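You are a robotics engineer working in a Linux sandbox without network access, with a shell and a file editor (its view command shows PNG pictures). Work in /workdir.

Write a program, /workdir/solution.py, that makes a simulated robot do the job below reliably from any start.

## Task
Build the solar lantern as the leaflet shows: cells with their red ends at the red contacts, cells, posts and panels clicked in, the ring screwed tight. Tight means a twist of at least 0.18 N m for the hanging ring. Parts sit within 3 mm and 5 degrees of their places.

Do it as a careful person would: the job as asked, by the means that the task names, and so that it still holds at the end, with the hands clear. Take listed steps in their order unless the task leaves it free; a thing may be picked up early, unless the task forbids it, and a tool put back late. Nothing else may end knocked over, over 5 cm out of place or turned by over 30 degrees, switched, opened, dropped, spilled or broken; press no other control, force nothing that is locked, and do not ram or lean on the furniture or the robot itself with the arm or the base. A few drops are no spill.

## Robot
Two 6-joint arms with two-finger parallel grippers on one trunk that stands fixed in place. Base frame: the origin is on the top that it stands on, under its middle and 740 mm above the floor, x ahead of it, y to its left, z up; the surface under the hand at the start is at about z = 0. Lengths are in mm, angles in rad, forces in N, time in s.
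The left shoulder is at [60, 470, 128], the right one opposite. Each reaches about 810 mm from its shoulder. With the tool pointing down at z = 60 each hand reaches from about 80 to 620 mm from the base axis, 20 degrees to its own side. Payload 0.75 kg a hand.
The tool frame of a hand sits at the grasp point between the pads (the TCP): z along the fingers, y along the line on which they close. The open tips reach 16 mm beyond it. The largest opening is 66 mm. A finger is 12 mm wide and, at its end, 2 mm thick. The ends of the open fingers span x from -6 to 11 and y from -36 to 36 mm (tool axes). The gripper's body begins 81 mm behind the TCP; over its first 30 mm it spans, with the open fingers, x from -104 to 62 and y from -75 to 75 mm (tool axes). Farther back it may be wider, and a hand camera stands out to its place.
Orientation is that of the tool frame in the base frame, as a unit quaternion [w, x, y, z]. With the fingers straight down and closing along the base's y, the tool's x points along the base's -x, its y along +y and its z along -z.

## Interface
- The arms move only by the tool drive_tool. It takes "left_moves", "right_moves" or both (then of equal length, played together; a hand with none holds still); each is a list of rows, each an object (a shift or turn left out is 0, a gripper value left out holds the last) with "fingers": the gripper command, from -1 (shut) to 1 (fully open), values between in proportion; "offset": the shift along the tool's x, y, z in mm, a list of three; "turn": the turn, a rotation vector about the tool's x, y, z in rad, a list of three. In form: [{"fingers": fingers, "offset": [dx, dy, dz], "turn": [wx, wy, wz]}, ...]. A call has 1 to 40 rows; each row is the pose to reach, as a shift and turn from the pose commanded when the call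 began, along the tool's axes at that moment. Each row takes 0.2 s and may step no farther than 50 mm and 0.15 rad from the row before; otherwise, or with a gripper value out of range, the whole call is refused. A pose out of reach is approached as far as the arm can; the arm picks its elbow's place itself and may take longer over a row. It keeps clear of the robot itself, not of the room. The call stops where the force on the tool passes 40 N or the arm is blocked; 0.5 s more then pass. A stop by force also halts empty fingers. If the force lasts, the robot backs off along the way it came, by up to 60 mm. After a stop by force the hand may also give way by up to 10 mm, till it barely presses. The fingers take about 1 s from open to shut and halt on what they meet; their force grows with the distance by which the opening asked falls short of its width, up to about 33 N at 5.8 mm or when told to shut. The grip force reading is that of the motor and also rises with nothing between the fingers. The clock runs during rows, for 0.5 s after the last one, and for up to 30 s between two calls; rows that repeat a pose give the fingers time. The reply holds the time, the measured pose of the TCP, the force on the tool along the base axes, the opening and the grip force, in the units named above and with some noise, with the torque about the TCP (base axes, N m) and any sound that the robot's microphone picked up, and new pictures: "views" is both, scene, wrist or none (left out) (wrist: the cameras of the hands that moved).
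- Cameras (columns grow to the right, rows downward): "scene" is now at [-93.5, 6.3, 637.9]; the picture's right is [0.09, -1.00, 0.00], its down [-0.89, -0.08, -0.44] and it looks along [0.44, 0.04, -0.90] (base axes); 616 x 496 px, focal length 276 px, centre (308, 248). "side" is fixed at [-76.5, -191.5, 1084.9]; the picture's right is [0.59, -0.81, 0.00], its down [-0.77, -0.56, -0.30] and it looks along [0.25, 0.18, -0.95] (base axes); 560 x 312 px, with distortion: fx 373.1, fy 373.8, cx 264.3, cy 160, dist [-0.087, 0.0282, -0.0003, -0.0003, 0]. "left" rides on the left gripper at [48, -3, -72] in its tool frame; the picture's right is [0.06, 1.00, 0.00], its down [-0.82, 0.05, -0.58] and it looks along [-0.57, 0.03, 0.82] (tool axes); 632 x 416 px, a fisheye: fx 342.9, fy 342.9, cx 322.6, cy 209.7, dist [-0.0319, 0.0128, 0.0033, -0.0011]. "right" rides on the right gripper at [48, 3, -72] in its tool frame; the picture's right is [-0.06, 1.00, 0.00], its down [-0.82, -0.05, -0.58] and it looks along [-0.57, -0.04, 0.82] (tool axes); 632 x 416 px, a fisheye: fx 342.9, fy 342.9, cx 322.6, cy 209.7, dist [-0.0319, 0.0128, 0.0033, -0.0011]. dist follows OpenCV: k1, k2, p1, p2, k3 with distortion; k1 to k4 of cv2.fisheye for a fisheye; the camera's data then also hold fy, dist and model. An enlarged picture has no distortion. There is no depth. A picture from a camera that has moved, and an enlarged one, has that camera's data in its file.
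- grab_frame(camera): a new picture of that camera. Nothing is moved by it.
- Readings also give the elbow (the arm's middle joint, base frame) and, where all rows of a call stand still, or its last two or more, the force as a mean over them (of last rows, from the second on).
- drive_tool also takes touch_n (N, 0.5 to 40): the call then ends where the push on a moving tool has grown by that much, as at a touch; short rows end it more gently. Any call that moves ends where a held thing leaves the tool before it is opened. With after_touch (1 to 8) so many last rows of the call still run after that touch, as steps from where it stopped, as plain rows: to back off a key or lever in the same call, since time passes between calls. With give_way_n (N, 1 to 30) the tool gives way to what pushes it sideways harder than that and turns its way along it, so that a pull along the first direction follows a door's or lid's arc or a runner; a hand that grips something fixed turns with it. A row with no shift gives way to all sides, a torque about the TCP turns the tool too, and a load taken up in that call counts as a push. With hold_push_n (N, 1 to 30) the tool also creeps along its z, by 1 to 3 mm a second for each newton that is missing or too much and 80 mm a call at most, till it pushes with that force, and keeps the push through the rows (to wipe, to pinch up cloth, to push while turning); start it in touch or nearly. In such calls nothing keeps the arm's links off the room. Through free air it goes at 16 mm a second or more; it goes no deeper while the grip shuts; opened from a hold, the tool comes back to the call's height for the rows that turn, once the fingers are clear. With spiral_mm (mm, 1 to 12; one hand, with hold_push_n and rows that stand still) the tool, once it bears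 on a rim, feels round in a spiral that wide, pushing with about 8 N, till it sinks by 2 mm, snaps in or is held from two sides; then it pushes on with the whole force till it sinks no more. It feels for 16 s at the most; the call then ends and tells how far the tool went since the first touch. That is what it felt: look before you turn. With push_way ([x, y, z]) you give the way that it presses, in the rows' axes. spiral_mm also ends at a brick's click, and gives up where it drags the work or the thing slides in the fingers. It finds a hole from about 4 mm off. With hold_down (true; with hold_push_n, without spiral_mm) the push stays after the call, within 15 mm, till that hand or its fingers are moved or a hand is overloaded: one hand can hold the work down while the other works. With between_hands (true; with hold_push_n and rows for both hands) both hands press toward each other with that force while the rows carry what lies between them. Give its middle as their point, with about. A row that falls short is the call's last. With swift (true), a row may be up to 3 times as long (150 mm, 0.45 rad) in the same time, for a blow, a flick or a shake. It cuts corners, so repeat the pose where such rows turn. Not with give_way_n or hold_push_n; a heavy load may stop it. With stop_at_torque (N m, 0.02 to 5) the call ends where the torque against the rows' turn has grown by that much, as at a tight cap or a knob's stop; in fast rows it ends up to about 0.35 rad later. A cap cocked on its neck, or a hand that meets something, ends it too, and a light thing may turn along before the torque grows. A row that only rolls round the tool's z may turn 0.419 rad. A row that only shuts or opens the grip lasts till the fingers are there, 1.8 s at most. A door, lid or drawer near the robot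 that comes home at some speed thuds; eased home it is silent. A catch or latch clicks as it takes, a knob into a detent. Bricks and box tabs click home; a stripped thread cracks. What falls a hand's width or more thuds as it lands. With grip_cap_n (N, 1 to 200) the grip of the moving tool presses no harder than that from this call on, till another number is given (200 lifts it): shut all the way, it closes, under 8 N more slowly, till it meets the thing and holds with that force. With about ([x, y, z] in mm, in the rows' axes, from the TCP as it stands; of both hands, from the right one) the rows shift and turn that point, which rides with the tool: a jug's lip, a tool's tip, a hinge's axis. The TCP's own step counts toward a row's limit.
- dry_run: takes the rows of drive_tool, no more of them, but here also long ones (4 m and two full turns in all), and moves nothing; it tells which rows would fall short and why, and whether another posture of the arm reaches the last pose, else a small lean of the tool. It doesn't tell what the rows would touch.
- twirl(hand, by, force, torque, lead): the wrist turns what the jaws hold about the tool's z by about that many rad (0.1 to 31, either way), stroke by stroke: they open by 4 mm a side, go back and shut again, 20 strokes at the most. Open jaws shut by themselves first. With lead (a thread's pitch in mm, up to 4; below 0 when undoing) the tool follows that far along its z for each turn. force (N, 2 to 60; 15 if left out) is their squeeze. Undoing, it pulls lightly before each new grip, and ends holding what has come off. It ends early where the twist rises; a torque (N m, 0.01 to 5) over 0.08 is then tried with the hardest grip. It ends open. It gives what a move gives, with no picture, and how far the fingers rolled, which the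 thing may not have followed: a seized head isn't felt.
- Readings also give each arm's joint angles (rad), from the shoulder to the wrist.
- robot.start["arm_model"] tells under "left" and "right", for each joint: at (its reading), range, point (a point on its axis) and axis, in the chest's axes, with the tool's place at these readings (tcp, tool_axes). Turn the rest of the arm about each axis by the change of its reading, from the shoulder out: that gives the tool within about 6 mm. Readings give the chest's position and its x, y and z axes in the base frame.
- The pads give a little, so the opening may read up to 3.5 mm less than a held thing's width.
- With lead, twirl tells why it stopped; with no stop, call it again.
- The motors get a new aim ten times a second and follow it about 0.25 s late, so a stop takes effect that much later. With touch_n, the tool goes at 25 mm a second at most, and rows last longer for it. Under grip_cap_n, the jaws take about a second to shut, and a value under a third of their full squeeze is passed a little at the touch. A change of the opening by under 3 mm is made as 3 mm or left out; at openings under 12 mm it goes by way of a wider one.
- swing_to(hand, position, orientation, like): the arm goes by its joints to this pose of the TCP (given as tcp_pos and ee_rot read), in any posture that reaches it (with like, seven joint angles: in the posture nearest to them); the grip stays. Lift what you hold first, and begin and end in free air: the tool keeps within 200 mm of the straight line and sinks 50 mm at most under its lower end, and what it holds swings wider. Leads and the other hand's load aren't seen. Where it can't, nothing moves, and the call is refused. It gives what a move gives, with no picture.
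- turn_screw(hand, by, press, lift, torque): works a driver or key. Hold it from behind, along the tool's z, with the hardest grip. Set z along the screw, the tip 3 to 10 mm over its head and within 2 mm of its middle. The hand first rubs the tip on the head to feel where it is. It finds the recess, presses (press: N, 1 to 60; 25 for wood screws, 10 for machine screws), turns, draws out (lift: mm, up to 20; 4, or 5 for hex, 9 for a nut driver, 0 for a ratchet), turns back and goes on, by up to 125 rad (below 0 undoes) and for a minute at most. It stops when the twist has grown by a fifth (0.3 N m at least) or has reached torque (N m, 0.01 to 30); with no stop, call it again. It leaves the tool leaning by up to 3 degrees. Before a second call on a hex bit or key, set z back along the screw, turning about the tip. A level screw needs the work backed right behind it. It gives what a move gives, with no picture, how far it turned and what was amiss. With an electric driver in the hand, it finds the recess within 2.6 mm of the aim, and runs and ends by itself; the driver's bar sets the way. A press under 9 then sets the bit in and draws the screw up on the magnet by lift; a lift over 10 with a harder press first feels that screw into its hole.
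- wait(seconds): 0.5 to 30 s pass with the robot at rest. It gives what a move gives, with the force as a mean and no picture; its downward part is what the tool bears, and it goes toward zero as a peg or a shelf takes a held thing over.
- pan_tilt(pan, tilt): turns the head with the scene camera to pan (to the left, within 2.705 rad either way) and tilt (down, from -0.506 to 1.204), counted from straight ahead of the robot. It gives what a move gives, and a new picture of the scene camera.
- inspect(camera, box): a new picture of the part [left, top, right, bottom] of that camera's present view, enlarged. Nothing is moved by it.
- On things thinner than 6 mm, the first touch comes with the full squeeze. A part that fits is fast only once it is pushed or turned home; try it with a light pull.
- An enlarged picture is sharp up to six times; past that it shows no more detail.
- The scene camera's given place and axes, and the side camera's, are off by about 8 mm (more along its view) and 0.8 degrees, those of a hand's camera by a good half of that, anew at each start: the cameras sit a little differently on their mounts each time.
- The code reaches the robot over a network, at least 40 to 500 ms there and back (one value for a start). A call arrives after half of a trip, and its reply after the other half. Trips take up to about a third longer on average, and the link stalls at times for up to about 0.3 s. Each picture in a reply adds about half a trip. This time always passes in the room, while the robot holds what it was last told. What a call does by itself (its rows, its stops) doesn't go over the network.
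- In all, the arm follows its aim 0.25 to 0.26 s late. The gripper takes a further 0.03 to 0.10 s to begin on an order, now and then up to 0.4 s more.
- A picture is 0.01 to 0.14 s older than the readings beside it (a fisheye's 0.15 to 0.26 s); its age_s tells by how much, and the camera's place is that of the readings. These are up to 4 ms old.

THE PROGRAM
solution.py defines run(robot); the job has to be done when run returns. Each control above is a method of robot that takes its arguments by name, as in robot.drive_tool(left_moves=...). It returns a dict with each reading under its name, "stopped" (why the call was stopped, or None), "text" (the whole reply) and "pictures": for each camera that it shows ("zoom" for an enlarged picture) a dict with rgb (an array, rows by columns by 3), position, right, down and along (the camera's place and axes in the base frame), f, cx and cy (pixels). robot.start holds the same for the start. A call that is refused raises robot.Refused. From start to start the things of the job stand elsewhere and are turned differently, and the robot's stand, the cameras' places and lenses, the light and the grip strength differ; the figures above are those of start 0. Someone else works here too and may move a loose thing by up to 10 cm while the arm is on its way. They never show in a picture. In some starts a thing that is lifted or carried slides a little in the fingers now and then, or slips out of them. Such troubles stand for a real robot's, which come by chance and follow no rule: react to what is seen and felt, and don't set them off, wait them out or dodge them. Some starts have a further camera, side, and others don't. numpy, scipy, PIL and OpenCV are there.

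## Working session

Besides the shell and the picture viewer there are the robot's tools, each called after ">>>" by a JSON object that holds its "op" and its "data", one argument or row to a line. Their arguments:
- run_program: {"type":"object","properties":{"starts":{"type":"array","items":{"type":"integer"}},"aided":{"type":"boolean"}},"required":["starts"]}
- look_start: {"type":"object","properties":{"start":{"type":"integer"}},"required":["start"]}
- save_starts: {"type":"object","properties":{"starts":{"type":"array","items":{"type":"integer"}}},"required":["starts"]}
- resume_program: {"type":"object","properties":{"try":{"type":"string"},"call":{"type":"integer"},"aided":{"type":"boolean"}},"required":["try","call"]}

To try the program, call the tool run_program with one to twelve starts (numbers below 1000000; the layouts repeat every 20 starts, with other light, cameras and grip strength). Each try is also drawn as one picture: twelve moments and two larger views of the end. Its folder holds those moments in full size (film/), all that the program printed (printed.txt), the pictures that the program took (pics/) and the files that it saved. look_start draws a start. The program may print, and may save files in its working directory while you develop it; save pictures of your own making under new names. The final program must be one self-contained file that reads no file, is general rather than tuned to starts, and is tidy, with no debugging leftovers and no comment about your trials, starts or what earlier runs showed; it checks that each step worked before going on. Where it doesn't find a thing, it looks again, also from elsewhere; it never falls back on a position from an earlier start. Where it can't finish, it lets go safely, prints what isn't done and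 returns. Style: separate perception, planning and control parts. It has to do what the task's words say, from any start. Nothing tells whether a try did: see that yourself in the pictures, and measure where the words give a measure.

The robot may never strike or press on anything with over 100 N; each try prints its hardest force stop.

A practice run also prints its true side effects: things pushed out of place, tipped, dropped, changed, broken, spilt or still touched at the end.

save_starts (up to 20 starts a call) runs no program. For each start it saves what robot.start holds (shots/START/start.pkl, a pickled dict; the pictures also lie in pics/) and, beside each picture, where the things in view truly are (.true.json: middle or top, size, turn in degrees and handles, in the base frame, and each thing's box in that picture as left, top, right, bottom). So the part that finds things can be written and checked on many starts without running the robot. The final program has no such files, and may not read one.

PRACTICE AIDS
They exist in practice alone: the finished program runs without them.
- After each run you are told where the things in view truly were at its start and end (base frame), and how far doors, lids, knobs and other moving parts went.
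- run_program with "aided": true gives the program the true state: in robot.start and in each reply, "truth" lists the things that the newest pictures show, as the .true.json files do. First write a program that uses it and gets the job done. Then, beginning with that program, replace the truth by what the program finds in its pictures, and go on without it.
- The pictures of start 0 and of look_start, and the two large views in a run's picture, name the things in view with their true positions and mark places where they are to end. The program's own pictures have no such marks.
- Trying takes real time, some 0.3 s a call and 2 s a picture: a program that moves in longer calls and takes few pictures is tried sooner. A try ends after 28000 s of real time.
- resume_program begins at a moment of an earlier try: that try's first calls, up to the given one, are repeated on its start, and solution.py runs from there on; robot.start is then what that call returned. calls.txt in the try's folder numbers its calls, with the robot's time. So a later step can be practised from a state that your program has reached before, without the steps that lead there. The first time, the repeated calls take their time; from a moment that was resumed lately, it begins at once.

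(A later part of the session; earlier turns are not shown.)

```bash
cd /workdir && cat src/b_kit.py src/e_kin.py
```

```text
# ---------------------------------------------------------------- the kit's parts and the gripper

# Red, green, blue of a face turned up, and how freely its look may vary.
PAINTS = {
    "table": (112, 120, 126, 1.6), "room": (140, 140, 135, 2.5), "slate": (85, 97, 108, 1.0),
    "green": (46, 138, 73, 1.3), "white": (208, 213, 212, 1.0), "hole": (75, 78, 78, 1.4),
    "yellow": (220, 208, 25, 1.2), "ochre": (130, 120, 15, 1.4), "gold": (205, 170, 40, 1.2),
    "red": (205, 50, 48, 1.2), "teal": (55, 165, 170, 1.2), "black": (42, 42, 41, 1.0),
    "frost": (250, 255, 255, 1.2), "grey": (150, 158, 156, 1.2), "paper": (225, 222, 210, 1.2),
    "mirror": (175, 175, 172, 1.3), "steel": (150, 155, 152, 2.0), "thread": (205, 203, 203, 1.6),
    "rust": (170, 75, 50, 1.8), "solar": (62, 55, 72, 1.6), "groove": (22, 22, 22, 1.0),
    "casing": (62, 60, 58, 1.0),
}
SIDES = (-1, 1)
ROD_TOP = 160.0
FINGERTIP = np.array([2.0, 0.0, 16.0])
PINCH = Pose([2.0, 0.0, 10.0])
WIDEST = 66.0


def taper(lower, upper, paint, **options):
    return Solid(oblong(*lower), oblong(*upper), paint, **options)


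def spot(radius, z, paint):
    return drum(radius, (z, z + 0.05), paint, corners=20, rims=(False, True))


def base_shape():
    solids = [block(both(56), both(46), (0, 5), "green"),
              drum(3, (3, 145), "steel", corners=16, rims=(False, False)),
              drum(3, (145, ROD_TOP - 1.2), "thread", corners=16, rims=(False, False)),
              drum(3, (ROD_TOP - 1.2, ROD_TOP), "thread", 2, corners=16, rims=(False, True)),
              block(both(11), (-48, -46), (9, 19), "black", seen=False)]
    for s in SIDES:
        end, side = (s * 56, s * 52.9), (s * 46, s * 42.9)
        solids += [block(end, both(46), (0, 25.7), "green"), block(both(56), side, (0, 25.7), "green"),
                   taper((end, both(46), 25.7), ((s * 56, s * 53.9), both(46), 27.1), "green"),
                   taper((both(56), side, 25.7), (both(56), (s * 46, s * 43.9), 27.1), "green")]
        for y in (-21, 21):
            xs, ys = (s * 33.2, s * 34.8), (y - 7, y + 7)
            solids += [block(xs, ys, (5, 18), "rust" if s > 0 else "green"),
                       taper((xs, ys, 18), ((s * 33.75, xs[1]), ys, 19.2), "red" if s > 0 else "frost")]
            solids += [block((s * 23, s * 25), (y + t * 9.5, y + t * 12.5), (5, 17), "green") for t in SIDES]
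    return Shape(solids)


def cell_shape():
    lying = Pose(R=rot_y(90))
    return Shape([drum(9, (-32.5, 24.3), "teal", at=lying), drum(9, (24.3, 31.3), "red", at=lying)])


def deck_shape():
    sockets = [block(both(4.4), both(4.4), (16, 16.05), "hole", at=flat(s * 46, t * 36), rims=(False, True))
               for s in SIDES for t in SIDES]
    return Shape([block(both(56), both(46), (4, 16), "white"), drum(13, (16, 28), "white"), spot(3.7, 28, "hole"),
                  block(both(52), both(42), (0, 4), "white", seen=False)] + sockets)


def column_shape():
    strips = [block((10, 12.6), both(2.2), (7.5, 49), "gold", at=flat(0, 0, 0, a)) for a in range(0, 360, 45)]
    return Shape([drum(12, (0, 56), "grey"), spot(3.9, 56, "hole")] + strips)


def cone_shape():
    return Shape([drum(23, (0, 13.9), "slate", rims=(False, False)),
                  drum(23, (13.9, 14), "mirror", rims=(False, True)), spot(3.7, 14, "black")])


def post_shape():
    solids = [block(both(3), both(3), (8, 93), "groove"), block(both(4), both(4), (0, 8), "black")]
    for s in SIDES:
        for t in SIDES:
            rib = (s * 1.9, s * 6), (t * 1.9, t * 6)
            solids += [block(*rib, (8, 90), "black"),
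                       taper((*rib, 90), ((s * 3.55, s * 6), (t * 3.55, t * 6), 93), "black")]
    return Shape(solids)


def pane_shape(width):
    full, blunt = (both(width / 2), both(1.5)), (both(width / 2 - 0.75), both(0.75))
    return Shape([block(*full, (3, 80), "frost"), taper((*full, 80), (*blunt, 83), "frost", smooth=True, rims=(False, "soft")),
                  taper((*blunt, 0), (*full, 3), "frost", smooth=True, rims=("soft", False))])


def roof_shape():
    return Shape([block(both(60), both(50), (5.5, 10.6), "yellow"), drum(13, (10.6, 23), "yellow"), spot(3.7, 23, "ochre")])


def seal_shape():
    return Shape([drum(11, (0, 8), "red"), spot(4, 8, "hole")])


def ring_shape():
    section = circle(4, 0, 12) + [14.9, 0, 0]
    turns = [section @ rot_y(a).T + [0, 0, 31.3] for a in np.linspace(0, 360, 19)]
    hoop = [Solid(a, b, "black", smooth=True, rims=(False, False)) for a, b in zip(turns, turns[1:])]
    return Shape(hoop + [drum(11, (0, 14), "black")])


def panel_shape():
    return Shape([block(both(45), both(13), (0, 5), "solar")])


def leaflet_shape():
    return Shape([block((0, 2), both(214), (0, 296), "paper", at=Pose(R=rot_y(35)))])


def foot_shape():
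    return Shape([drum(110, (0, 11), "casing", corners=8, at=flat(0, 0, 0, 22.5)),
                  drum(68, (11, 80), "casing", corners=16), drum(58, (80, 160), "casing", corners=12),
                  block((-190, -70), both(55), (0, 70), "casing")])


def mast_shape():
    return Shape([drum(48, (0, 12), "grey", corners=12),
                  block(both(20), both(20), (0, 450), "casing", at=Pose(R=rot_y(-13)))])


def finger_shape(side):
    def section(back, xs):
        return oblong(xs, (side * 0.07 * back, side * (1.3 + 0.38 * back)), FINGERTIP[2] - back)

    tip, middle, knuckle = section(0, (-3.1, 7.0)), section(34, (-13, 14.8)), section(60, (-27, 31))
    return Shape([Solid(tip, middle, "black", rims=(True, False)), Solid(middle, knuckle, "black", seen=False),
                  block((-27, 31), (side * 4, side * 26), (-44, -77), "black", seen=False)])


def palm_shape():
    boxes = [(both(22), both(75), (-77, -110)), (both(30), both(30), (-110, -215)),
             ((-50, -107), both(22), (-103, -152))]
    bracket = taper(((-20, -22), both(12), -81), ((-20, -90), both(12), -106), "black", seen=False)
    return Shape([block(*box, "black", seen=False) for box in boxes] + [bracket])


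def lens_shape():
    return Shape([block(both(9), both(9), (-17, 0), "black", seen=False)])


def hand_down(yaw, tilt=0.0):
    """Fingers down, the camera on the side named by yaw, the wrist leaning that way by tilt."""
    return rot_z(yaw) @ rot_y(tilt) @ rot_x(180)


def grip(x, z, yaw=0.0, tilt=0.0):
    """The tool's pose in a part's frame: fingertips at height z, and x along yaw from its middle."""
    R = hand_down(yaw, tilt)
    return Pose(rot_z(yaw) @ [x, 0, z] - R @ FINGERTIP, R)


def turns(step):
    return [rot_z(a) for a in np.arange(0, 360, step)]


def leaning(x, z, tilts, yaws=(0,)):
    """Grips x off a part's middle, on either side, with the wrist leaning outward and the lowest fingertip corner at z."""
    return [grip(s * x, z + 5 * np.sin(np.radians(tilt)), yaw, s * tilt)
            for yaw in yaws for tilt in tilts for s in (SIDES if x or tilt else (1,))]


@dataclass(eq=False)
class Kind:
    name: str
    shape: Shape
    key: str            # the paint by which it is spotted
    period: float       # it looks the same after a turn by so many degrees; 0 if it is round
    rest: float         # height of its frame as it waits on a tray
    width: float = 0.0  # across the grip
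    grips: list = field(default_factory=list)
    alike: tuple = ()   # turns in its own frame that make no difference to the build
    entry: float = 0.0  # height over its seat at which it first meets the lantern
    marks: tuple = ()   # the kinds of part by which its seat is sighted
    click: float = 0.0  # the hardest push, in N, that its click fit may take; 0 if it has none
    hover: float = 10.0  # height over its entry from which it is sighted
    spare: list = field(default_factory=list)   # grips that only serve to move it elsewhere
    wobble: float = 0.0     # by how many degrees it may lean about its length as it waits
    stand: float = 0.0  # height of its frame on the bare work top; None if it would topple there


LEAFLET = Kind("leaflet", leaflet_shape(), "paper", 180, 12)
BASE = Kind("base", base_shape(), "green", 360, 1, 6, leaning(0, 144, (0, 20), range(0, 180, 45)), turns(360), stand=1)
CELL = Kind("cell", cell_shape(), "teal", 360, 20, 18, leaning(10, -4.5, [23], (0, 180)),
            [rot_x(a) for a in (0, -4, 4)], 14, [BASE], click=34, stand=9)
DECK = Kind("deck", deck_shape(), "white", 180, 8, 26, [grip(-2, 20.5, yaw, 29) for yaw in range(0, 360, 30)],
            turns(180), ROD_TOP - 27, [BASE])
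COLUMN = Kind("LED column", column_shape(), "gold", 45, 8, 25, leaning(0, 36, (0, 12)), turns(45), ROD_TOP - 51, [BASE, DECK])
CONE = Kind("mirror cone", cone_shape(), "mirror", 0, 8, 46, leaning(0, 5, (0, 12)), turns(30), ROD_TOP - 107, [BASE, DECK, COLUMN])
POST = Kind("post", post_shape(), "black", 90, 9, 12, leaning(0, 73, (0, 12)), turns(90), 8, [DECK], click=22, hover=22)
WIDE_PANE = Kind("wide pane", pane_shape(85), "frost", 180, 8, 3, leaning(12, 69, (0, 15)), turns(180), 85, [DECK, POST], wobble=2, stand=None)
NARROW_PANE = Kind("narrow pane", pane_shape(65), "frost", 180, 8, 3, leaning(0, 66, (0, 15)) + leaning(0, 52, (0, 15)),
                   turns(180), 85, [DECK, POST], wobble=2, stand=None)
ROOF = Kind("roof", roof_shape(), "yellow", 180, 8, 26, leaning(0, 14, (0, 12), range(0, 180, 30)), turns(180),
            ROD_TOP - 118.2, [BASE, DECK, POST])
SEAL = Kind("seal", seal_shape(), "red", 0, 8, 22, leaning(0, 2, (0, 15)), turns(30), ROD_TOP - 141.2, [BASE, ROOF])
RING = Kind("ring", ring_shape(), "black", 180, 8, 8, [grip(2, 24)], turns(180), ROD_TOP - 154, [BASE, ROOF, SEAL],
            spare=leaning(0, 34, (15, 22)))
PANEL = Kind("solar panel", panel_shape(), "solar", 180, 16, 26, leaning(30, 1, (0, 10, 20)) + leaning(38, 1, (0, 10)),
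             turns(180), 2, [ROOF], click=34)

# The leaflet's steps: each part and its seat in the base's frame.
STEPS = ([(CELL, flat(0, y, 14.6)) for y in (21, -21)]
         + [(DECK, flat(0, 0, 23)), (COLUMN, flat(0, 0, 51)), (CONE, flat(0, 0, 107))]
         + [(POST, flat(s * 46, t * 36, 30.6)) for s in (1, -1) for t in (1, -1)]
         + [(WIDE_PANE, flat(0, t * 36, 39)) for t in (1, -1)]
         + [(NARROW_PANE, flat(s * 46, 0, 39, 90)) for s in (1, -1)]
         + [(ROOF, flat(0, 0, 118.2)), (SEAL, flat(0, 0, 141.2)), (RING, flat(0, 0, 154))]
         + [(PANEL, flat(0, y, 128.8)) for y in (31, -31)])


# ---------------------------------------------------------------- planning: kinematics

JOINTS = [0, 1, 3, 4, 5, 6]
ELBOW_LIMIT = -548.0    # a wall stands to the right of the work top


class Chain:
    """An arm's six joints as its motors reckon them."""

    def __init__(self, model, chest):
        self.zero = np.array(model["at"])[JOINTS]
        self.limits = np.array(model["range"])[JOINTS]
        self.points = np.array(model["point"])[JOINTS] + chest
        self.axes = unit(np.array(model["axis"])[JOINTS])
        self.tip = Pose(np.add(model["tcp"], chest), from_axes(*model["tool_axes"]))
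        self.handedness = np.sign(self.axes[5] @ self.tip.R[:, 2])     # of the last joint, about the tool's z

    def walk(self, q):
        """The joints' axes and points, and the tool's pose."""
        R, shift = np.eye(3), np.zeros(3)
        axes, points = np.empty((6, 3)), np.empty((6, 3))
        for i, angle in enumerate(q - self.zero):
            axes[i], points[i] = R @ self.axes[i], R @ self.points[i] + shift
            R = R @ rot(self.axes[i] * angle)
            shift = points[i] - R @ self.points[i]
        return axes, points, Pose(shift, R) @ self.tip

    def pose(self, q):
        return self.walk(q)[2]

    def jacobian(self, q, point):
        """How a point that rides with the tool shifts and turns with each joint."""
        axes, points, _ = self.walk(q)
        return np.vstack([np.cross(axes, point - points).T, axes.T])

    def sharpened(self, q, tcp):
        """The joints' coarse readings, changed by as little as makes them agree with the tool's finer one."""
        return q + np.linalg.pinv(self.jacobian(q, np.array(tcp))[:3]) @ (tcp - self.pose(q).p)

    def weight(self, q):
        """The torques, in N m, that the arm's own weight puts on its joints."""
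        axes, points, tool = self.walk(q)
        torques = np.zeros(6)
        for newtons, place, carriers in ((6.5, points[2], 2), (2.0, points[4], 3), (7.0, tool([-8, 0, -125]), 6)):
            torques[:carriers] -= newtons * np.cross(axes, place - points)[:carriers, 2] / 1000
        return torques

    def seed(self, pose):
        """Joints that reach toward the pose with the elbow up."""
        foot = self.points[0]
        azimuth = [np.arctan2(p[1] - foot[1], p[0] - foot[0]) for p in (pose([0, 0, -200]), self.points[4])]
        waist = self.zero[0] + self.axes[0, 2] * wrap(azimuth[0] - azimuth[1], 2 * np.pi)
        q = np.array([waist, 0, 1.6, 0, 1.5, 0])
        axes, _, tool = self.walk(q)
        between = tool.R.T @ pose.R
        q[5] = np.arctan2(between[1, 0] - between[0, 1], between[0, 0] + between[1, 1]) * (axes[5] @ tool.R[:, 2])
        return q

    def solve(self, pose, near=None):
        """The joints for a pose, next to near if that is given; None if there are none."""
        q = self.seed(pose) if near is None else np.array(near, float)
        for _ in range(25):
            axes, points, tool = self.walk(q)
            miss = np.r_[(pose.p - tool.p) / 300, rotvec(pose.R @ tool.R.T)]
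            if np.abs(miss).max() < 1e-6:
                return q if near is not None else np.r_[q[:5], wrap(q[5], 2 * np.pi)]
            J = np.vstack([np.cross(axes, tool.p - points).T / 300, axes.T])
            step = np.linalg.solve(J.T @ J + 1e-6 * np.eye(6), J.T @ miss)
            q += step * min(1.0, 0.5 / np.abs(step).max())
        return None


class Hand:
    """Where one gripper truly is: its chain, with the joints' offsets that were found by sight."""

    def __init__(self, side, start):
        self.side = side
        self.chain = Chain(start["arm_model"][side], np.array(start["chest position"]))
        self.offsets = np.zeros(6)
        self.q, self.width, self.load = self.chain.zero, WIDEST, None
        self.tool = Body(palm_shape())
        self.mount = self.chain.tip.inv() @ camera_pose(start["pictures"][side])
        self.camera = Body(lens_shape(), self.mount, self.tool)
        self.fingers = [Body(finger_shape(s), parent=self.tool) for s in SIDES]
        self.pinch = Body(local=PINCH, parent=self.tool)
        self.bodies = [self.tool, self.camera] + self.fingers
        self.update(self.q, WIDEST)

    @property
    def foot(self):
        return self.chain.points[0] * [1, 1, 0]

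    @property
    def grip(self):
        """The tool's pose in the frame of the part that it holds."""
        return (self.pinch.local @ self.load.local).inv()

    def update(self, q, width):
        self.q, self.width = q, width
        self.tool.local = self.pose_at(q)
        for s, finger in zip(SIDES, self.fingers):
            finger.local = Pose([0, s * width / 2, 0])

    def drop(self):
        """The load has gone; till it is seen again it is taken to lie below."""
        part, pose = self.load, self.load.pose
        self.load, part.parent, part.local = None, None, flat(*pose.p[:2], part.kind.rest, pose.yaw)

    def pose_at(self, q):
        return self.chain.pose(q + self.offsets)

    def joints_for(self, pose, near=None):
        """The motor angles that put the tool at this pose, or None."""
        true = self.chain.solve(pose, None if near is None else near + self.offsets)
        return None if true is None else true - self.offsets

    def leeway(self, q):
        """How far, in rad, a posture is from the joints' limits, a straight elbow or wrist, and the wall."""
        if q is None:
            return -1.0
        elbow = self.chain.walk(q + self.offsets)[1][2]
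        limits = self.chain.limits
        return min(*(q - limits[:, 0]), *(limits[:, 1] - q), (q[2] - 0.4) / 3, q[4] - 0.3, (elbow[1] - ELBOW_LIMIT) / 300)

    def pieces(self, pose, width=None, loaded=True):
        """The shapes and poses of the gripper, and of its load, with the tool at this pose."""
        width = self.width if width is None else width
        pieces = [(self.tool.shape, pose), (self.camera.shape, pose @ self.camera.local)]
        pieces += [(finger.shape, pose @ Pose([0, s * width / 2, 0])) for s, finger in zip(SIDES, self.fingers)]
        if loaded and self.load:
            pieces.append((self.load.shape, pose @ self.grip.inv()))
        return pieces

    def imagined(self, pose, width, part=None, grip=None):
        """A copy of this hand at another pose, to plan with."""
        ghost = copy.copy(self)
        ghost.q, ghost.width = self.joints_for(pose), width
        ghost.pinch, ghost.load = Body(), part and Body(part.shape, grip.inv())
        return ghost

    def azimuth(self, point):
        """The direction, in degrees, from the shoulder to a point."""
        return np.degrees(np.arctan2(point[1] - self.foot[1], point[0] - self.foot[0]))


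# ---------------------------------------------------------------- planning: room, routes and grips

FOOT_RIM = 118.0
WORK_PLACE = np.array([205.0, 25.0, BASE.rest])
SLACK = 2.5     # how far the jaws open to let go
SIDESTEPS = [np.zeros(3)] + [rot_z(a) @ [r, 0, 0] for r in (25, 55, 110) for a in (180, 135, -135, 0, 90, -90, 45, -45)]


class Room:
    """Everything that a hand has to keep clear of."""

    def __init__(self, bodies):
        self.things = [(body.shape, body.pose.inv(), body.centre, body.pose(body.shape.skin)) for body in bodies]

    def clearance(self, pieces, enough=15.0):
        least = enough
        for shape, pose in pieces:
            corners, centre, into_piece = pose(shape.vertices), pose(shape.centre), pose.inv()
            low, high = corners.min(0) - enough, corners.max(0) + enough
            least = min(least, corners[:, 2].min())
            for other, into_other, middle, skin in self.things:
                if np.linalg.norm(middle - centre) < shape.radius + other.radius + enough:
                    near = skin[((skin > low) & (skin < high)).all(1)]
                    if len(near):
                        least = min(least, shape.clearance(into_piece(near)).min())
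                    least = min(least, other.clearance(into_other(corners)).min())
        return least


def stride(a, b):
    """The length of a step between two poses, with a turn counted at 200 mm a radian."""
    distance, angle = gap(a, b)
    return max(distance, 200 * np.radians(angle))


def straight(hand, q, goal):
    """Postures along a straight line from posture q to a pose; None if it leaves the arm's reach."""
    start, path = hand.pose_at(q), [q]
    for share in np.linspace(0, 1, int(stride(start, goal) / 8) + 2)[1:]:
        path.append(hand.joints_for(start.toward(goal, share), path[-1]))
        if path[-1] is None:
            return None
    return path


def plan_route(hand, room, goal):
    """Postures from the present one to the goal, with as wide a berth as can be had; None if there are none."""
    return next(filter(None, (route_over(hand, room, goal, margin) for margin in (12.0, 7.0, 4.0))), None)


def route_over(hand, room, goal, margin):
    """Up as far as need be, across, and down."""
    ends = [hand.q, hand.joints_for(goal)]
    if hand.leeway(ends[1]) < 0:
        return None
    poses = [hand.pose_at(q) for q in ends]

    def clear(path, wanted):
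        return (all(hand.leeway(q) > min(0, hand.leeway(hand.q)) - 0.02 for q in path)
                and all(room.clearance(hand.pieces(hand.pose_at(q))) >= wanted for q in path))

    def climb(q, pose, height):
        least = min(margin, room.clearance(hand.pieces(pose)) - 1.5)
        for aside in SIDESTEPS:
            above = pose.shifted(rot_z(hand.azimuth(pose.p)) @ aside).raised(max(0, height - pose.p[2]))
            if clear([hand.joints_for(above, q)], margin):
                path = straight(hand, q, above)
                if path and clear(path[1:-1], least):
                    return path
        return None

    lowest = min(pose.p[2] for pose in poses)
    for height in np.arange(lowest, max(lowest + 100, 360), 25):
        up = climb(ends[0], poses[0], height)
        down = up and climb(ends[1], poses[1], height)
        if down:
            count = int(np.abs(down[-1] - up[-1]) @ [30, 25, 20, 12, 12, 7]) + 3
            across = list(np.linspace(up[-1], down[-1], count))
            if clear(across, margin - 1):
                return up + across[1:-1] + down[::-1]
    return None


def ease(hand, room, stations, brush=0.0):
    """How well the hand fits at each (pose, opening) of a list: more is better, below 0 it doesn't.

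    It may brush things by so many mm."""
    q, leeway = None, 0.25
    for pose, _ in stations:
        q = hand.joints_for(pose, q)
        leeway = min(leeway, hand.leeway(q))
        if leeway < 0.02 - 0.008 * brush:
            return -1.0
    clearance = brush + min(room.clearance(hand.pieces(pose, width, loaded=False), 8.0) for pose, width in stations)
    return -1.0 if clearance < 0.2 else 1 + np.sqrt(clearance) + 4 * leeway - 0.15 * abs(q[3]) - 0.05 * abs(q[5])


def headroom(room, part):
    """How far a part has to rise to be clear of everything."""
    return next((h for h in range(0, 160, 10) if room.clearance([(part.shape, part.pose.raised(h))]) > 4), 0)


def way_out(hand, part):
    """The tool's poses that lift a part. One that lies under the rim of the arm's foot is tipped up and drawn out first."""
    tool, skin = hand.tool.pose, part.pose(part.shape.skin)
    reach = np.linalg.norm(skin[:, :2] - hand.foot[:2], axis=1)
    if reach.min() > FOOT_RIM or skin[:, 2].max() > 35:
        return [tool.raised(25)]
    along = unit(part.pose.R[:, 0] * [1, 1, 0])
    along *= np.sign(along @ (part.centre - hand.foot))
    heel = Pose(skin[reach.argmin()])
    turn = np.cross(along, [0, 0, 1]) * 8 / (along @ (tool(FINGERTIP) - heel.p))
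    tipped = (heel @ Pose(R=rot(turn)) @ heel.inv() @ tool).raised(2)
    drawn = tipped.shifted(along * (FOOT_RIM - reach.min() + 2))
    return [tipped, drawn, Pose(drawn.p, tool.R).raised(20)]


def backed(pose, distance):
    return pose @ Pose([0, 0, -distance])


def taking(kind, tool):
    """The (pose, opening) pairs that a hand goes through to take a part."""
    wide = min(kind.width + 12, WIDEST)
    return [(tool, wide), (tool.raised(25), kind.width), (backed(tool, 20), wide), (backed(tool, 45), WIDEST)]


def putting(kind, tool, entry):
    loose = kind.width + SLACK
    return [(tool, loose), (backed(tool, 15), loose), (backed(tool, 40), loose), (tool.raised(entry + kind.hover), kind.width)]


def ranked(hand, room, options, brush=0.0):
    """Those of the (choice, stations) options that fit, as (ease, choice), the easiest first."""
    eased = [(ease(hand, room, stations, brush), choice) for choice, stations in options]
    return sorted([entry for entry in eased if entry[0] >= 0], key=lambda entry: -entry[0])


def ways_to_put(hand, room, kind, grip, place, entry, brush=0.0):
    """The poses in which a part, so gripped, can be put in a place."""
    poses = [place @ Pose(R=R) for R in kind.alike]
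    return ranked(hand, room, [(pose, putting(kind, pose @ grip, entry)) for pose in poses], brush)


@dataclass
class Grasp:
    hand: Hand
    grip: Pose      # the tool in the part's frame
    take: Pose      # the turn that relabels the part's frame before it is taken
    put: Pose       # where the part is to end


def plan_grasp(hand, room, part, grips, place, entry):
    """The best way for a hand to take a part and put it in a place, or None."""
    kind, grasps = part.kind, []
    for grip in grips:
        takes = ranked(hand, room, [(Pose(R=R), taking(kind, part.pose @ Pose(R=R) @ grip)) for R in kind.alike])
        puts = takes and ways_to_put(hand, room, kind, grip, place, entry)
        if puts:
            grasps.append((takes[0][0] + puts[0][0] - 0.02 * (180 - grip.lean), Grasp(hand, grip, takes[0][1], puts[0][1])))
    for _, grasp in sorted(grasps, key=lambda entry: -entry[0]):
        lift = max(25, headroom(room, part))
        laden = hand.imagined((part.pose @ grasp.take @ grasp.grip).raised(lift), kind.width, part, grasp.grip)
        if laden.q is not None and plan_route(laden, room, (grasp.put @ grasp.grip).raised(entry + kind.hover)):
            return grasp
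    return None


def plan_fitting(hands, room, part, seat):
    """A grasp that takes a part to its seat, or None."""
    nearest = sorted(hands, key=lambda hand: np.linalg.norm(hand.foot - [seat.p, part.pose.p], axis=1).sum())
    return next(filter(None, (plan_grasp(hand, room, part, part.kind.grips, seat, part.kind.entry) for hand in nearest)), None)


def plan_approach(hand, room, seat):
    """The seat, turned so that the part in the hand can be brought to it with the most ease; None if it can't."""
    kind = hand.load.kind
    ways = [wound_back(hand, pose) if kind is RING else pose
            for _, pose in ways_to_put(hand, room, kind, hand.grip, seat, kind.entry, 2.0)]
    return next((pose for pose in ways if plan_route(hand, room, pose.raised(kind.entry + kind.hover) @ hand.grip)), None)


def plan_detour(hands, room, part, seat, spots):
    """A grasp that sets a part down on one of the spots, from where a new grasp takes it to its seat."""
    kind = part.kind
    for spot in spots if kind.stand is not None else ():
        for hand in hands:
            for turn in (0, 35, -35, 90):
                place = flat(*spot, kind.stand, hand.azimuth(spot) + turn)
                grasp = plan_grasp(hand, room, part, kind.grips + kind.spare, place, 0)
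                if grasp and plan_fitting(hands, room, Part(kind, grasp.put), seat):
                    return grasp
    return None


def plan_rest(hand, room, spots):
    """A place on one of the spots where the part in the hand can be set down, or None."""
    kind = hand.load.kind
    for spot in spots:
        place = flat(*spot, kind.stand or 0, hand.load.pose.yaw)
        for _, pose in ways_to_put(hand, room, kind, hand.grip, place, 0, 2.0):
            if plan_route(hand, room, pose.raised(10) @ hand.grip):
                return pose
    return None


def wound_back(hand, place):
    """A round part's place, turned so that the wrist has its whole range left to screw it in."""
    q = hand.joints_for(place @ hand.grip)
    q[5] = -hand.chain.handedness * (hand.chain.limits[5, 1] - 0.2)
    return flat(*place.p, (hand.pose_at(q) @ hand.grip.inv()).yaw)


def plan_push(hand, room, point):
    """The tool's pose that sets the shut fingertips on a point from above, or None."""
    for tilt in (0, 12, 24):
        leans = [rot_z(a) @ rot_y(tilt) @ rot_z(-a) for a in range(0, 360, 45 if tilt else 360)]
        poses = [Pose(point, lean) @ grip(0, 0, hand.azimuth(point) + yaw) for lean in leans for yaw in range(0, 360, 45)]
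        for _, pose in ranked(hand, room, [(pose, [(pose.raised(h), 0) for h in (6, 20)]) for pose in poses])[:3]:
            if plan_route(hand, room, pose.raised(20)):
                return pose
    return None


def tray_under(parts):
    """The tray that these parts wait on, taken to be a little wider than they stand."""
    corners = corners_of(parts)
    low, high = corners.min(0) - 20, corners.max(0) + 20
    return Body(Shape([block((low[0], high[0]), (low[1], high[1]), (0, 8), "slate")]))


def berth(points, bodies):
    """How far each point lies from the nearest of the bodies."""
    return np.min([body.shape.clearance(body.pose.inv()(points)) for body in bodies], axis=0)


def bare_spots(kind, bodies):
    """Places on the work top with room to set a part down, those near the robot first."""
    grid = np.array([[x, y, 4.0] for x in range(90, 300, 20) for y in range(-200, 201, 20)])
    reach = np.linalg.norm(kind.shape.vertices[:, :2], axis=1).max()
    return [point[:2] for point in grid[berth(grid, bodies) > max(33, 0.8 * reach + 5)]]


def plan_stand(base, home, bodies):
    """Where the lantern had best stand: toward where both hands work at ease, but close to its home."""
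    toward = WORK_PLACE - home.p
    best = home.p + unit(toward) * min(np.linalg.norm(toward), 42)
    footprint = base.shape.skin[base.shape.skin[:, 2] < 5]
    stand = base.pose
    for share in np.linspace(0, 1, 30)[1:]:
        further = base.pose.shifted((best - base.pose.p) * [share, share, 0])
        if berth(further(footprint), bodies).min() < min(12, berth(stand(footprint), bodies).min()):
            break
        stand = further
    return stand


def gaze(hand, point, yaw, tilt, distance):
    """The tool's pose that shows a point in the camera's free half, just beyond the fingertips."""
    R = hand_down(yaw, tilt)
    return Pose(point - R @ (hand.camera.local.p * [1, 0, 1] + distance * unit([-0.38, 0, 1])), R)
```

```bash
cd /workdir && cat z_dev.py x_job.py x_t.py build.py off.py
```

```text
import pickle,io,os,time,base64,zlib,traceback,types
from PIL import Image
np.set_printoptions(precision=2,suppress=True,linewidth=220)
class DEV: quiet=0; calls=0; n=0; depth=0; link=None; truth=None; snaps=True; t0=time.time(); keep=False
def LOG(*a):
    t=DEV.link.reply.get('clock',0) if DEV.link else 0
    with open('log.txt','a') as f: print(f'[{DEV.calls} {t:.0f}s]'+' '*DEV.depth,*a,file=f)
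def tw(t): return ' '.join(f'{x:.1f}' for x in t[:3])+' |'+' '.join(f'{x:.1f}' for x in np.degrees(t[3:6]))
def ps(p): return f'({p.p[0]:.1f},{p.p[1]:.1f},{p.p[2]:.1f} y{p.yaw:.1f} l{p.lean:.1f})'
def nm(b):
    if hasattr(b,'kind'): return b.kind.name
    for h in (DEV.link.hands if DEV.link else []):
        if b is h.tool: return h.side+'.tool'
        if b is h.camera: return h.side+'.cam'
        if b is h.pinch: return 'pinch'
        if b in h.fingers: return 'finger'
    return 'scene' if b.shape is None else 'body'
def SNAP(view,bodies,others,label=''):
    DEV.n+=1
    if not DEV.snaps: return DEV.n
    os.makedirs('o',exist_ok=True)
    im=np.clip(view.rgb,0,255).astype(np.uint8).copy()
    for b in bodies:
        o=Outline(view,b,others,5)
        if not len(o): continue
        o.search(3); w=o.match(1.4)[1]
        for p,x in zip(o.pixels,w): cv2.circle(im,(int(p[0]*16),int(p[1]*16)),14,(0,0,255) if x>.5 else (255,0,255),-1,cv2.LINE_AA,4)
    cv2.putText(im,f'{DEV.n} c{DEV.calls} {label}',(4,18),0,.6,(255,128,0),2)
    Image.fromarray(im).save(f'o/{DEV.n:04d}.jpg',quality=88); return DEV.n
def report(fit,sights,what):
    ns=[SNAP(v,bs,fit.others,what) for v,bs in sights[-2:]]
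    bodies=list(dict.fromkeys(b for _,bs in sights for b in bs))
    sup=', '.join(f'{nm(b)} {fit.support([b])[0]:.2f}/{fit.support([b])[1]:.0f}' for b in bodies)
    LOG(what,ns,sup,';','; '.join(f'{nm(n)} {tw(d)}' for n,d in zip(fit.nodes,fit.drift().reshape(-1,6))))
def hush(fn,after=None):
    def w(*a,**k):
        DEV.quiet+=1
        try: r=fn(*a,**k)
        finally: DEV.quiet-=1
        if after and not DEV.quiet: after(r,*a,**k)
        return r
    return w
Fit.refine=hush(Fit.refine,lambda r,s,sights,*a,**k:report(s,sights,'refine'))
Fit.acquire=hush(Fit.acquire,lambda r,s,v,bs,*a,**k:report(s,[(v,bs)],'acquire'))
find_parts=hush(find_parts,lambda r,vs,kinds,others,*a,**k:LOG('found',len(r),'of',len(kinds),[SNAP(v,r,others+r,'find') for v in vs],'; '.join(nm(p)+ps(p.pose) for p in r)))
_call=Link.call
def call(self,name,**k):
    DEV.link=self; r=_call(self,name,**k); DEV.calls+=1
    if r.get('truth'): DEV.truth=r['truth']
    extra=[l for l in r['text'].split('\n') if l and not l.startswith(('left_','right_','chest','head','clock','taken')) and 'joints allow' not in l and 'cy of its own' not in l]
    if r.get('stopped') or extra: LOG('CALL',name,r.get('stopped'),extra)
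    return r
Link.call=call
def fmt(x):
    if isinstance(x,Pose): return ps(x)
    if isinstance(x,Body): return nm(x)
    if isinstance(x,Hand): return x.side
    if isinstance(x,Kind): return x.name
    if isinstance(x,(float,np.floating)): return f'{x:.2f}'
    if isinstance(x,(list,tuple)): return '['+','.join(fmt(y) for y in x[:6])+']'
    if isinstance(x,(np.ndarray,int,str,bool,np.bool_)) or x is None: return str(x)
    return type(x).__name__
def trace(cls,name,after=None):
    fn=getattr(cls,name)
    def w(self,*a,**k):
        head=' '.join([name,*[fmt(x) for x in a if not isinstance(x,np.ndarray)]])
        if cls is not Arm: LOG('>',head)
        DEV.depth+=1
        try: r=fn(self,*a,**k)
        except Setback as e: LOG('!',name,e); raise
        finally: DEV.depth-=1
        x=after(self,r,*a,**k) if after else None
        if r is not None or x: LOG('<',head if cls is Arm else name,'' if r is None else fmt(r),x or '')
        return r
    setattr(cls,name,w)
def _persist(o):
    if isinstance(o,type) and globals().get(o.__name__) is o and o.__module__==Pose.__module__: return ('g',o.__name__)
    if isinstance(o,Kind): return ('g',next(n for n,v in globals().items() if v is o))
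    if isinstance(o,Shape):
        for n,v in globals().items():
            if isinstance(v,Kind) and v.shape is o: return ('s',n)
    if DEV.link and o is DEV.link.robot: return ('r',)
def SAVE(name,obj):
    with open(name,'wb') as f:
        p=pickle.Pickler(f); p.persistent_id=_persist; p.dump(obj)
def LOAD(data,robot=None):
    u=pickle.Unpickler(io.BytesIO(data)); u.persistent_load=lambda i: robot if i[0]=='r' else globals()[i[1]] if i[0]=='g' else globals()[i[1]].shape
    return u.load()
def _slim(self):
    rgb=np.clip(self.rgb if getattr(self,'keep',0) else self.rgb[:8,:8],0,255).astype(np.uint8); f=io.BytesIO(); Image.fromarray(rgb).save(f,'JPEG',quality=97,subsampling=0)
    return dict(vars(self),gradients={},halved=None,smooth=None,rgb=f.getvalue())
def _fat(self,d):
    vars(self).update(d); self.rgb=np.array(Image.open(io.BytesIO(self.rgb)) if isinstance(self.rgb,bytes) else self.rgb).astype(np.float32); self.smooth=cv2.GaussianBlur(self.rgb,(0,0),0.7)
View.__getstate__=_slim; View.__setstate__=_fat
Link.__getstate__=lambda s: dict(vars(s),reply={k:v for k,v in s.reply.items() if k!='pictures'})
def TRUTH(parts):
    T=DEV.truth or []; T=T['things'] if isinstance(T,dict) else T; out=[]
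    for p in parts:
        c=[x for x in T if p.kind.name.split()[-1].lower() in x['name'].lower()]
        if c:
            x=min(c,key=lambda x:np.linalg.norm(p.centre-x['centre'])); out.append(f"{nm(p)} {p.centre-x['centre']} y{wrap(p.pose.yaw-x['yaw'],p.kind.period or 1):.1f}")
    LOG('truth:','; '.join(out))
def _st(s):
    h=s.hand; r=s.link.reply; x=f"F{np.array(r[h.side+'_force'])} w{h.width:.1f}"
    return x+(f' load{ps(DEV.bench.base.pose.inv()@h.load.pose)}' if h.load and DEV.bench.base and DEV.bench.base is not h.load and abs(h.load.pose.p[1])<140 else '')
def _miss(s,goal): return 'miss '+str(s.hand.tool.pose.p-goal.p)+str(np.degrees(rotvec(s.hand.tool.pose.R@goal.R.T)))+' '+_st(s)
trace(Arm,'travel',lambda s,r,room,goal:_miss(s,goal))
trace(Arm,'slide',lambda s,r,goal,*a,**k:_miss(s,goal))
trace(Arm,'trim',lambda s,r,goal,point:f'point miss {s.hand.tool.pose(point)-goal(point)} '+_st(s))
for n in('press','relax','dip','roll'): trace(Arm,n,lambda s,r,*a,**k:_st(s))
for n in list(vars(Builder)):
    if not n.startswith('_') and n not in ('build','rise','tight','clicks_due','draw_out','stand_lantern','over','height'): trace(Builder,n)
for n in ('locate','check_grip','find_lantern','survey','search'): trace(Bench,n)
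_solve=Calibration.solve
def solve(s):
    r=_solve(s); DEV.cal=r; return r
Calibration.solve=solve
confirm=hush(confirm,lambda r,v,p,*a,**k:LOG('confirm',nm(p),f'{r:.2f}'))
_track=Bench.track; _merit=Fit.merit
def merit(s,view):
    DEV.sups.append((s,s.support(view=view),s.drift()[:6])); return _merit(s,view)
DEV.sups=[]; Fit.merit=merit
def KEEP(name,bench,views,*a):
    os.makedirs('k',exist_ok=True)
    for v in views: v.keep=True
    SAVE(f'k/{DEV.calls:04d}_{name}.pkl',(bench,*a))
    for v in views: v.keep=False
def track(s,views,bodies,frame,*a,**k):
    KEEP('track_'+nm(bodies[0]).split()[-1],s,views,views,bodies,frame,*a)
    before=frame.local; DEV.sups=[]; DEV.quiet+=1
    try: r=_track(s,views,bodies,frame,*a,**k)
    finally: DEV.quiet-=1
    hs={}
    for f,c,d in DEV.sups: hs.setdefault(f,[]).append(f'{c[0]:.2f}/{c[1]:.0f}')
    LOG('track',nm(bodies[0]),[SNAP(v,bodies,s.everything(),'track') for v in views],' | '.join(' '.join(h) for h in hs.values()),'WIDE' if r!=DEV.sups[0][1][0] else '','=>',tw(before.twist_to(frame.local)))
    return r
Bench.track=track
_fl=Bench.fit_lantern
def fit_lantern(s,sights,play,free):
    if free: KEEP('sight',s,[v for v,_ in sights],sights,play,free)
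    return _fl(s,sights,play,free)
Bench.fit_lantern=fit_lantern
_nudge=Arm.nudge
def nudge(s,step):
    q0,a0=s.hand.q,s.aim; raw=lambda:np.array(s.link.reply[s.hand.side+'_joint angles'])[JOINTS]; r0=raw(); _nudge(s,step)
    with open('nudges.txt','a') as f: print(DEV.calls,s.hand.side[0],'want',(step*1e3).round(1),'got',((s.hand.q-q0)*1e3).round(1),'aim-q0',((s.aim-q0)*1e3).round(1),'neutral-q',((s.neutral()-s.hand.q)*1e3).round(1),'daim',((s.aim-a0)*1e3).round(1),'draw',((raw()-r0)*1e3).round(),file=f)
Arm.nudge=nudge
def TT(*names):
    T=DEV.truth or []; T=T['things'] if isinstance(T,dict) else T; B=[x for x in T if 'base' in x['name']]
    if not B: return
    B=flat(*B[0]['centre'][:2],0,B[0]['yaw']); f=lambda x:B.inv()(x['centre'])[:2]
    LOG('TRUE base',ps(B),'; '.join(f"{x['name']} {f(x).round(0)} z{x['foot_top_z'][0]} y{wrap(x['yaw']-B.yaw):.0f} t{x['tilt']}" for x in T if names[0] in x['name'] and np.abs(f(x)).max()<60))
STATE=None; STOP=18
class Stop(Exception): pass
_install,_recover,_prepare=Builder.install,Builder.recover,Bench.prepare
def install(job,kind,seat):
    if not job.setbacks: SAVE(f'state{job.done}.pkl',(job,DEV.calls))
    if job.done>=STOP: raise Stop
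    LOG('=== STEP',job.done,'call',DEV.calls,'real',round(time.time()-DEV.t0),'setbacks',job.setbacks)
    _install(job,kind,seat); LOG('clicks',job.bench.link.clicks); TT(kind.name.split()[-1].lower())
def recover(job):
    SAVE(f'state{job.done}r{job.setbacks}.pkl',(job,DEV.calls)); LOG(f'=== STEP {job.done}r{job.setbacks} call',DEV.calls); _recover(job)
def prepare(b,n):
    try: _prepare(b,n)
    finally: LOG('cal',getattr(DEV,'cal',None))
    TRUTH(b.parts)
Builder.install,Builder.recover,Bench.prepare=install,recover,prepare
def run(robot):
    if STATE: job,DEV.calls=LOAD(zlib.decompress(base64.b85decode(STATE)),robot); DEV.bench=job.bench; DEV.link=job.bench.link
    else: DEV.bench=Bench(robot); job=Builder(DEV.bench)
    try:
        job.build(); job.finish(); job.bench.scene.view(corners_of(job.bench.lantern())); TT('')
    except Stop: pass
    except Exception: LOG(traceback.format_exc()); print(traceback.format_exc()[-400:])
    print('done',job.done,'unheard',job.unheard); LOG('end call',DEV.calls,'real',round(time.time()-DEV.t0))
def run(robot):
    b=Bench(robot); DEV.bench=b; h=b.hands[0]; a=b.arms[h]; rec=[]
    b.make_way(None)
    def note(tag):
        r=b.link.reply; s=h.side
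        rec.append((tag,a.aim.copy(),h.q.copy(),np.array(r[s+'_joint angles'])[JOINTS],np.r_[r[s+'_force'],r[s+'_torque']],r['clock']))
    p=np.array([190,20,230.]); a.travel(b.room(h),Pose(p,hand_down(h.azimuth(p)+180)))
    a.relax(); note('start')
    def step(d,tag,n=2): aim=a.aim+np.array(d)/1000; a.send([aim]*n); note(tag)
    def ramp(d,tag,n,hold=1): a.send(list(np.linspace(a.aim,a.aim+np.array(d)/1000,n+1)[1:])+[a.aim+np.array(d)/1000]*hold); note(tag)
    e=np.eye(6)
    def sw(d,tag):
        aim=a.aim+np.array(d)/1000; a.in_step=False; a.neutral=lambda:aim; a.synchronise(); note(tag)
    for size in (2,4,8):
        sw(-e[1]*(40+size*14),'up'); sw(e[1]*40,'up')
        for i in range(14): sw(e[1]*size,f'dip{size}')
    for s,n in ((1,14),(-1,20)):
        for i in range(n): sw(s*e[4],'pitch')
    for s,n in ((1,12),(-1,12)):
        for i in range(n): sw(s*e[3],'roll')
    for i in range(14): sw(e[1]*45*(-1)**(i+1),'s45')
    pickle.dump((rec,h.chain.__dict__|{'tip':(h.chain.tip.p,h.chain.tip.R)}),open('rec.pkl','wb'))
import glob,sys,base64,zlib,re,pickletools
src=''.join(open(f).read() for f in sorted(glob.glob('/workdir/src/[a-y]_*.py')))
for extra in sys.argv[1:]:
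    if '=' in extra: src+='\n'+extra+'\n'
    elif ':' in extra:
        run,step=extra.split(':'); d=glob.glob(f'/workdir/runs/{run}*')[0]
        src+='\nSTATE='+repr(base64.b85encode(zlib.compress(open(f'{d}/state{step}.pkl','rb').read())))+'\n'
        print(d,[l for l in open(d+'/log.txt') if f'=== STEP {step} ' in l or 'end call' in l])
    else: src+='\n\n'+open('/workdir/'+extra).read()
open('/workdir/solution.py','w').write(src)
compile(src,'solution.py','exec'); print(len(src.splitlines()),'lines')
"""offline: exec this, then job=state('019',15)"""
import sys,os,glob; sys.path.insert(0,'/workdir')
exec(open('/workdir/dev.py').read())
_keep=(Fit.refine,Fit.acquire,find_parts)
exec(open('/workdir/z_dev.py').read()); Fit.refine,Fit.acquire,find_parts=_keep
def state(run,n):
    d=glob.glob(f'/workdir/runs/{run}*')[0]
    class U(pickle.Unpickler):
        def find_class(s,m,name): return globals()[name] if name in globals() and 'numpy' not in m else super().find_class(m,name)
    u=U(open(f'{d}/state{n}.pkl','rb')); u.persistent_load=lambda i: None if i[0]=='r' else globals()[i[1]] if i[0]=='g' else globals()[i[1]].shape
    return u.load()[0]
```

```bash
cd /workdir && ls runs | tail -20; grep -h "reach" runs/*start35/log.txt | head -5 | cut -c1-420; cat lg.sh; cat src/a_geom.py | sed -n 1,222p
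```

```text
027_start0
028_start0
029_start0
030_start21
030_start27
030_start28
030_start29
031_start21
031_start27
031_start28
031_start29
031_start34
031_start35
031_start38
031_start39
032_start27
033_start27
034_start27
035_start27
036_start27
[103 198s] CALL drive_tool None ["right hand out of reach, approached as far as the arm can: row 13 (row 13: the arm would meet the robot's body; short by 7.0 mm and 0.0 rad)"]
[108 206s] CALL drive_tool None ['right hand out of reach, approached as far as the arm can: row 14 (row 14: the arm is stretched; short by 6.0 mm and 0.122 rad)']
[113 213s] CALL drive_tool None ['right hand out of reach, approached as far as the arm can: row 2 (row 2: the arm is stretched; short by 8.0 mm and 0.07 rad)']
[114 214s] CALL drive_tool None ['right hand out of reach, approached as far as the arm can: row 1 (row 1: the arm is stretched; short by 2.0 mm and 0.07 rad)']
#!/bin/bash
# lg.sh RUN FROM [TO]
sed -n "/=== STEP $2 /,/=== STEP ${3:-99} /p" /workdir/runs/$1*/log.txt | sed 's/; scene.*//; s/  */ /g; s/ [0-9]*s\]/]/; s/\[ /[/g; s/ Room//; s/refine/R/' | grep -v "${4:-XXXX}" | cut -c1-${W:-200}
import contextlib
import copy
import itertools
from dataclasses import dataclass, field

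import cv2
import numpy as np
from scipy.optimize import least_squares
from scipy.spatial.transform import Rotation

# ---------------------------------------------------------------- geometry


def rot(vector):
    return cv2.Rodrigues(np.array(vector, float))[0]


def rot_x(degrees):
    return rot([np.radians(degrees), 0, 0])


def rot_y(degrees):
    return rot([0, np.radians(degrees), 0])


def rot_z(degrees):
    return rot([0, 0, np.radians(degrees)])


def rotvec(matrix):
    return Rotation.from_matrix(matrix).as_rotvec()


def from_axes(x, y, z):
    """The rotation nearest to three rounded axes."""
    u, _, v = np.linalg.svd(np.array([x, y, z], float).T)
    return u @ v


def unit(v):
    v = np.asarray(v, float)
    return v / (np.linalg.norm(v, axis=-1, keepdims=True) + 1e-12)


def wrap(degrees, period=360.0):
    return (degrees + period / 2) % period - period / 2


class Pose:
    """A rigid placement: a @ b chains two of them, a(points) maps points."""

    def __init__(self, p=(0, 0, 0), R=None):
        self.p = np.array(p, float)
        self.R = np.eye(3) if R is None else np.array(R, float)

    def __matmul__(self, other):
        return Pose(self.R @ other.p + self.p, self.R @ other.R)

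    def __call__(self, points):
        return np.asarray(points, float) @ self.R.T + self.p

    def inv(self):
        return Pose(-self.R.T @ self.p, self.R.T)

    def shifted(self, shift):
        return Pose(self.p + shift, self.R)

    def raised(self, height):
        return self.shifted([0, 0, height])

    def nudged(self, twist):
        return self @ Pose(twist[:3], rot(twist[3:]))

    def twist_to(self, other):
        step = self.inv() @ other
        return np.r_[step.p, rotvec(step.R)]

    def toward(self, other, share):
        return self.nudged(self.twist_to(other) * share)

    @property
    def yaw(self):
        return np.degrees(np.arctan2(self.R[1, 0], self.R[0, 0]))

    @property
    def lean(self):
        return np.degrees(np.arccos(np.clip(self.R[2, 2], -1, 1)))


def flat(x, y, z=0.0, yaw=0.0):
    return Pose([x, y, z], rot_z(yaw))


def gap(a, b):
    """Distance in mm and angle in degrees between two poses."""
    twist = a.twist_to(b)
    return np.linalg.norm(twist[:3]), np.degrees(np.linalg.norm(twist[3:]))


class Solid:
    """A convex solid lofted between two outlines with equally many corners.

    The edges of smooth sides and of soft rims show only against what lies behind them."""

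    def __init__(self, lower, upper, paint, smooth=False, rims=(True, True), seen=True):
        n = len(lower)
        self.vertices = np.vstack([lower, upper]).astype(float)
        self.paint = paint
        lower, upper = self.vertices[:n], self.vertices[n:]
        nxt = np.roll(np.arange(n), -1)
        caps = [np.cross(ring - ring[0], ring[nxt] - ring[0]).sum(0) for ring in (lower, upper)]
        normals = unit(np.vstack([np.cross(upper[nxt] - lower, upper - lower[nxt])] + caps))
        anchors = np.vstack([lower, lower[:1], upper[:1]])
        outward = ((anchors - self.vertices.mean(0)) * normals).sum(1) > 0
        self.normals = np.where(outward[:, None], normals, -normals)
        self.offsets = (self.vertices @ self.normals.T).max(0)
        edges = []
        for i in range(n if seen else 0):
            edges.append((i, i + n, i, (i - 1) % n, smooth))
            if rims[0]:
                edges.append((i, nxt[i], i, n, rims[0] == "soft"))
            if rims[1]:
                edges.append((i + n, nxt[i] + n, i, n + 1, rims[1] == "soft"))
        self.edges = np.array(edges, int).reshape(-1, 5)

    def skin(self):
        """Points along all edges, 3 mm apart at most."""
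        lower, upper = np.split(self.vertices, 2)
        starts = np.vstack([lower, lower, upper])
        ends = np.vstack([upper, np.roll(lower, 1, 0), np.roll(upper, 1, 0)])
        return np.vstack([np.linspace(a, b, int(np.linalg.norm(b - a) / 3) + 2) for a, b in zip(starts, ends)])


def oblong(xs, ys, z):
    (x0, x1), (y0, y1) = sorted(xs), sorted(ys)
    return np.array([[x0, y0, z], [x1, y0, z], [x1, y1, z], [x0, y1, z]], float)


def circle(radius, z, corners=32):
    a = np.arange(corners) * 2 * np.pi / corners
    return np.c_[radius * np.cos(a), radius * np.sin(a), np.full(corners, float(z))]


def block(xs, ys, zs, paint, at=Pose(), **options):
    return Solid(at(oblong(xs, ys, zs[0])), at(oblong(xs, ys, zs[1])), paint, **options)


def drum(radius, zs, paint, top_radius=None, at=Pose(), corners=32, **options):
    upper = circle(radius if top_radius is None else top_radius, zs[1], corners)
    return Solid(at(circle(radius, zs[0], corners)), at(upper), paint, smooth=True, **options)


def both(half):
    return -half, half


class Shape:
    """The solids of one rigid thing, packed into arrays."""

    def __init__(self, solids):
        self.solids = solids
        first_vertex = np.cumsum([0] + [len(s.vertices) for s in solids])
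        self.first_face = np.cumsum([0] + [len(s.normals) for s in solids])[:-1]
        self.vertices = np.vstack([s.vertices for s in solids])
        self.normals = np.vstack([s.normals for s in solids])
        self.offsets = np.concatenate([s.offsets for s in solids])
        self.edges = np.vstack([s.edges + [v, v, f, f, 0]
                                for s, v, f in zip(solids, first_vertex, self.first_face)])
        self.centre = (self.vertices.min(0) + self.vertices.max(0)) / 2
        self.radius = np.linalg.norm(self.vertices - self.centre, axis=1).max()
        dots = np.vstack([s.skin() for s in solids])
        self.skin = dots[np.unique(np.round(dots / 2.5), axis=0, return_index=True)[1]]

    def cast(self, origin, rays):
        """Distance, surface normal and solid of the first hit of each ray."""
        count = len(rays)
        depth, normal, which = np.full(count, np.inf), np.zeros((count, 3)), np.zeros(count, int)
        to_centre = self.centre - origin
        near = np.flatnonzero(np.linalg.norm(np.cross(rays, to_centre), axis=1) < self.radius)
        if len(near):
            slope = (self.normals @ rays[near].T).astype(np.float32)
            slope[np.abs(slope) < 1e-9] = 1e-9
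            reach = (self.offsets - self.normals @ origin).astype(np.float32)[:, None] / slope
            entering = np.where(slope < 0, reach, -np.inf)
            enter = np.maximum.reduceat(entering, self.first_face)
            leave = np.minimum.reduceat(np.where(slope > 0, reach, np.inf), self.first_face)
            enter = np.where((enter < leave) & (enter > 0), enter, np.inf)
            depth[near], which[near] = enter.min(0), enter.argmin(0)
            normal[near] = self.normals[(entering == enter.min(0)).argmax(0)]
        return depth, normal, which

    def clearance(self, points):
        """A lower bound of each point's distance from the shape; negative inside."""
        beyond = self.normals @ points.T - self.offsets[:, None]
        return np.maximum.reduceat(beyond, self.first_face).min(0)


class Body:
    """A frame in a tree of frames, with or without a shape."""

    def __init__(self, shape=None, local=None, parent=None):
        self.shape, self.parent = shape, parent
        self.local = local or Pose()

    @property
    def pose(self):
        return self.local if self.parent is None else self.parent.pose @ self.local

    @property
    def centre(self):
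        return self.pose(self.shape.centre)

    def place(self, pose):
        self.local = pose if self.parent is None else self.parent.pose.inv() @ pose

    def attach(self, parent):
        pose = self.pose
        self.parent = parent
        self.place(pose)

    def chain(self):
        return [self] + (self.parent.chain() if self.parent else [])
```

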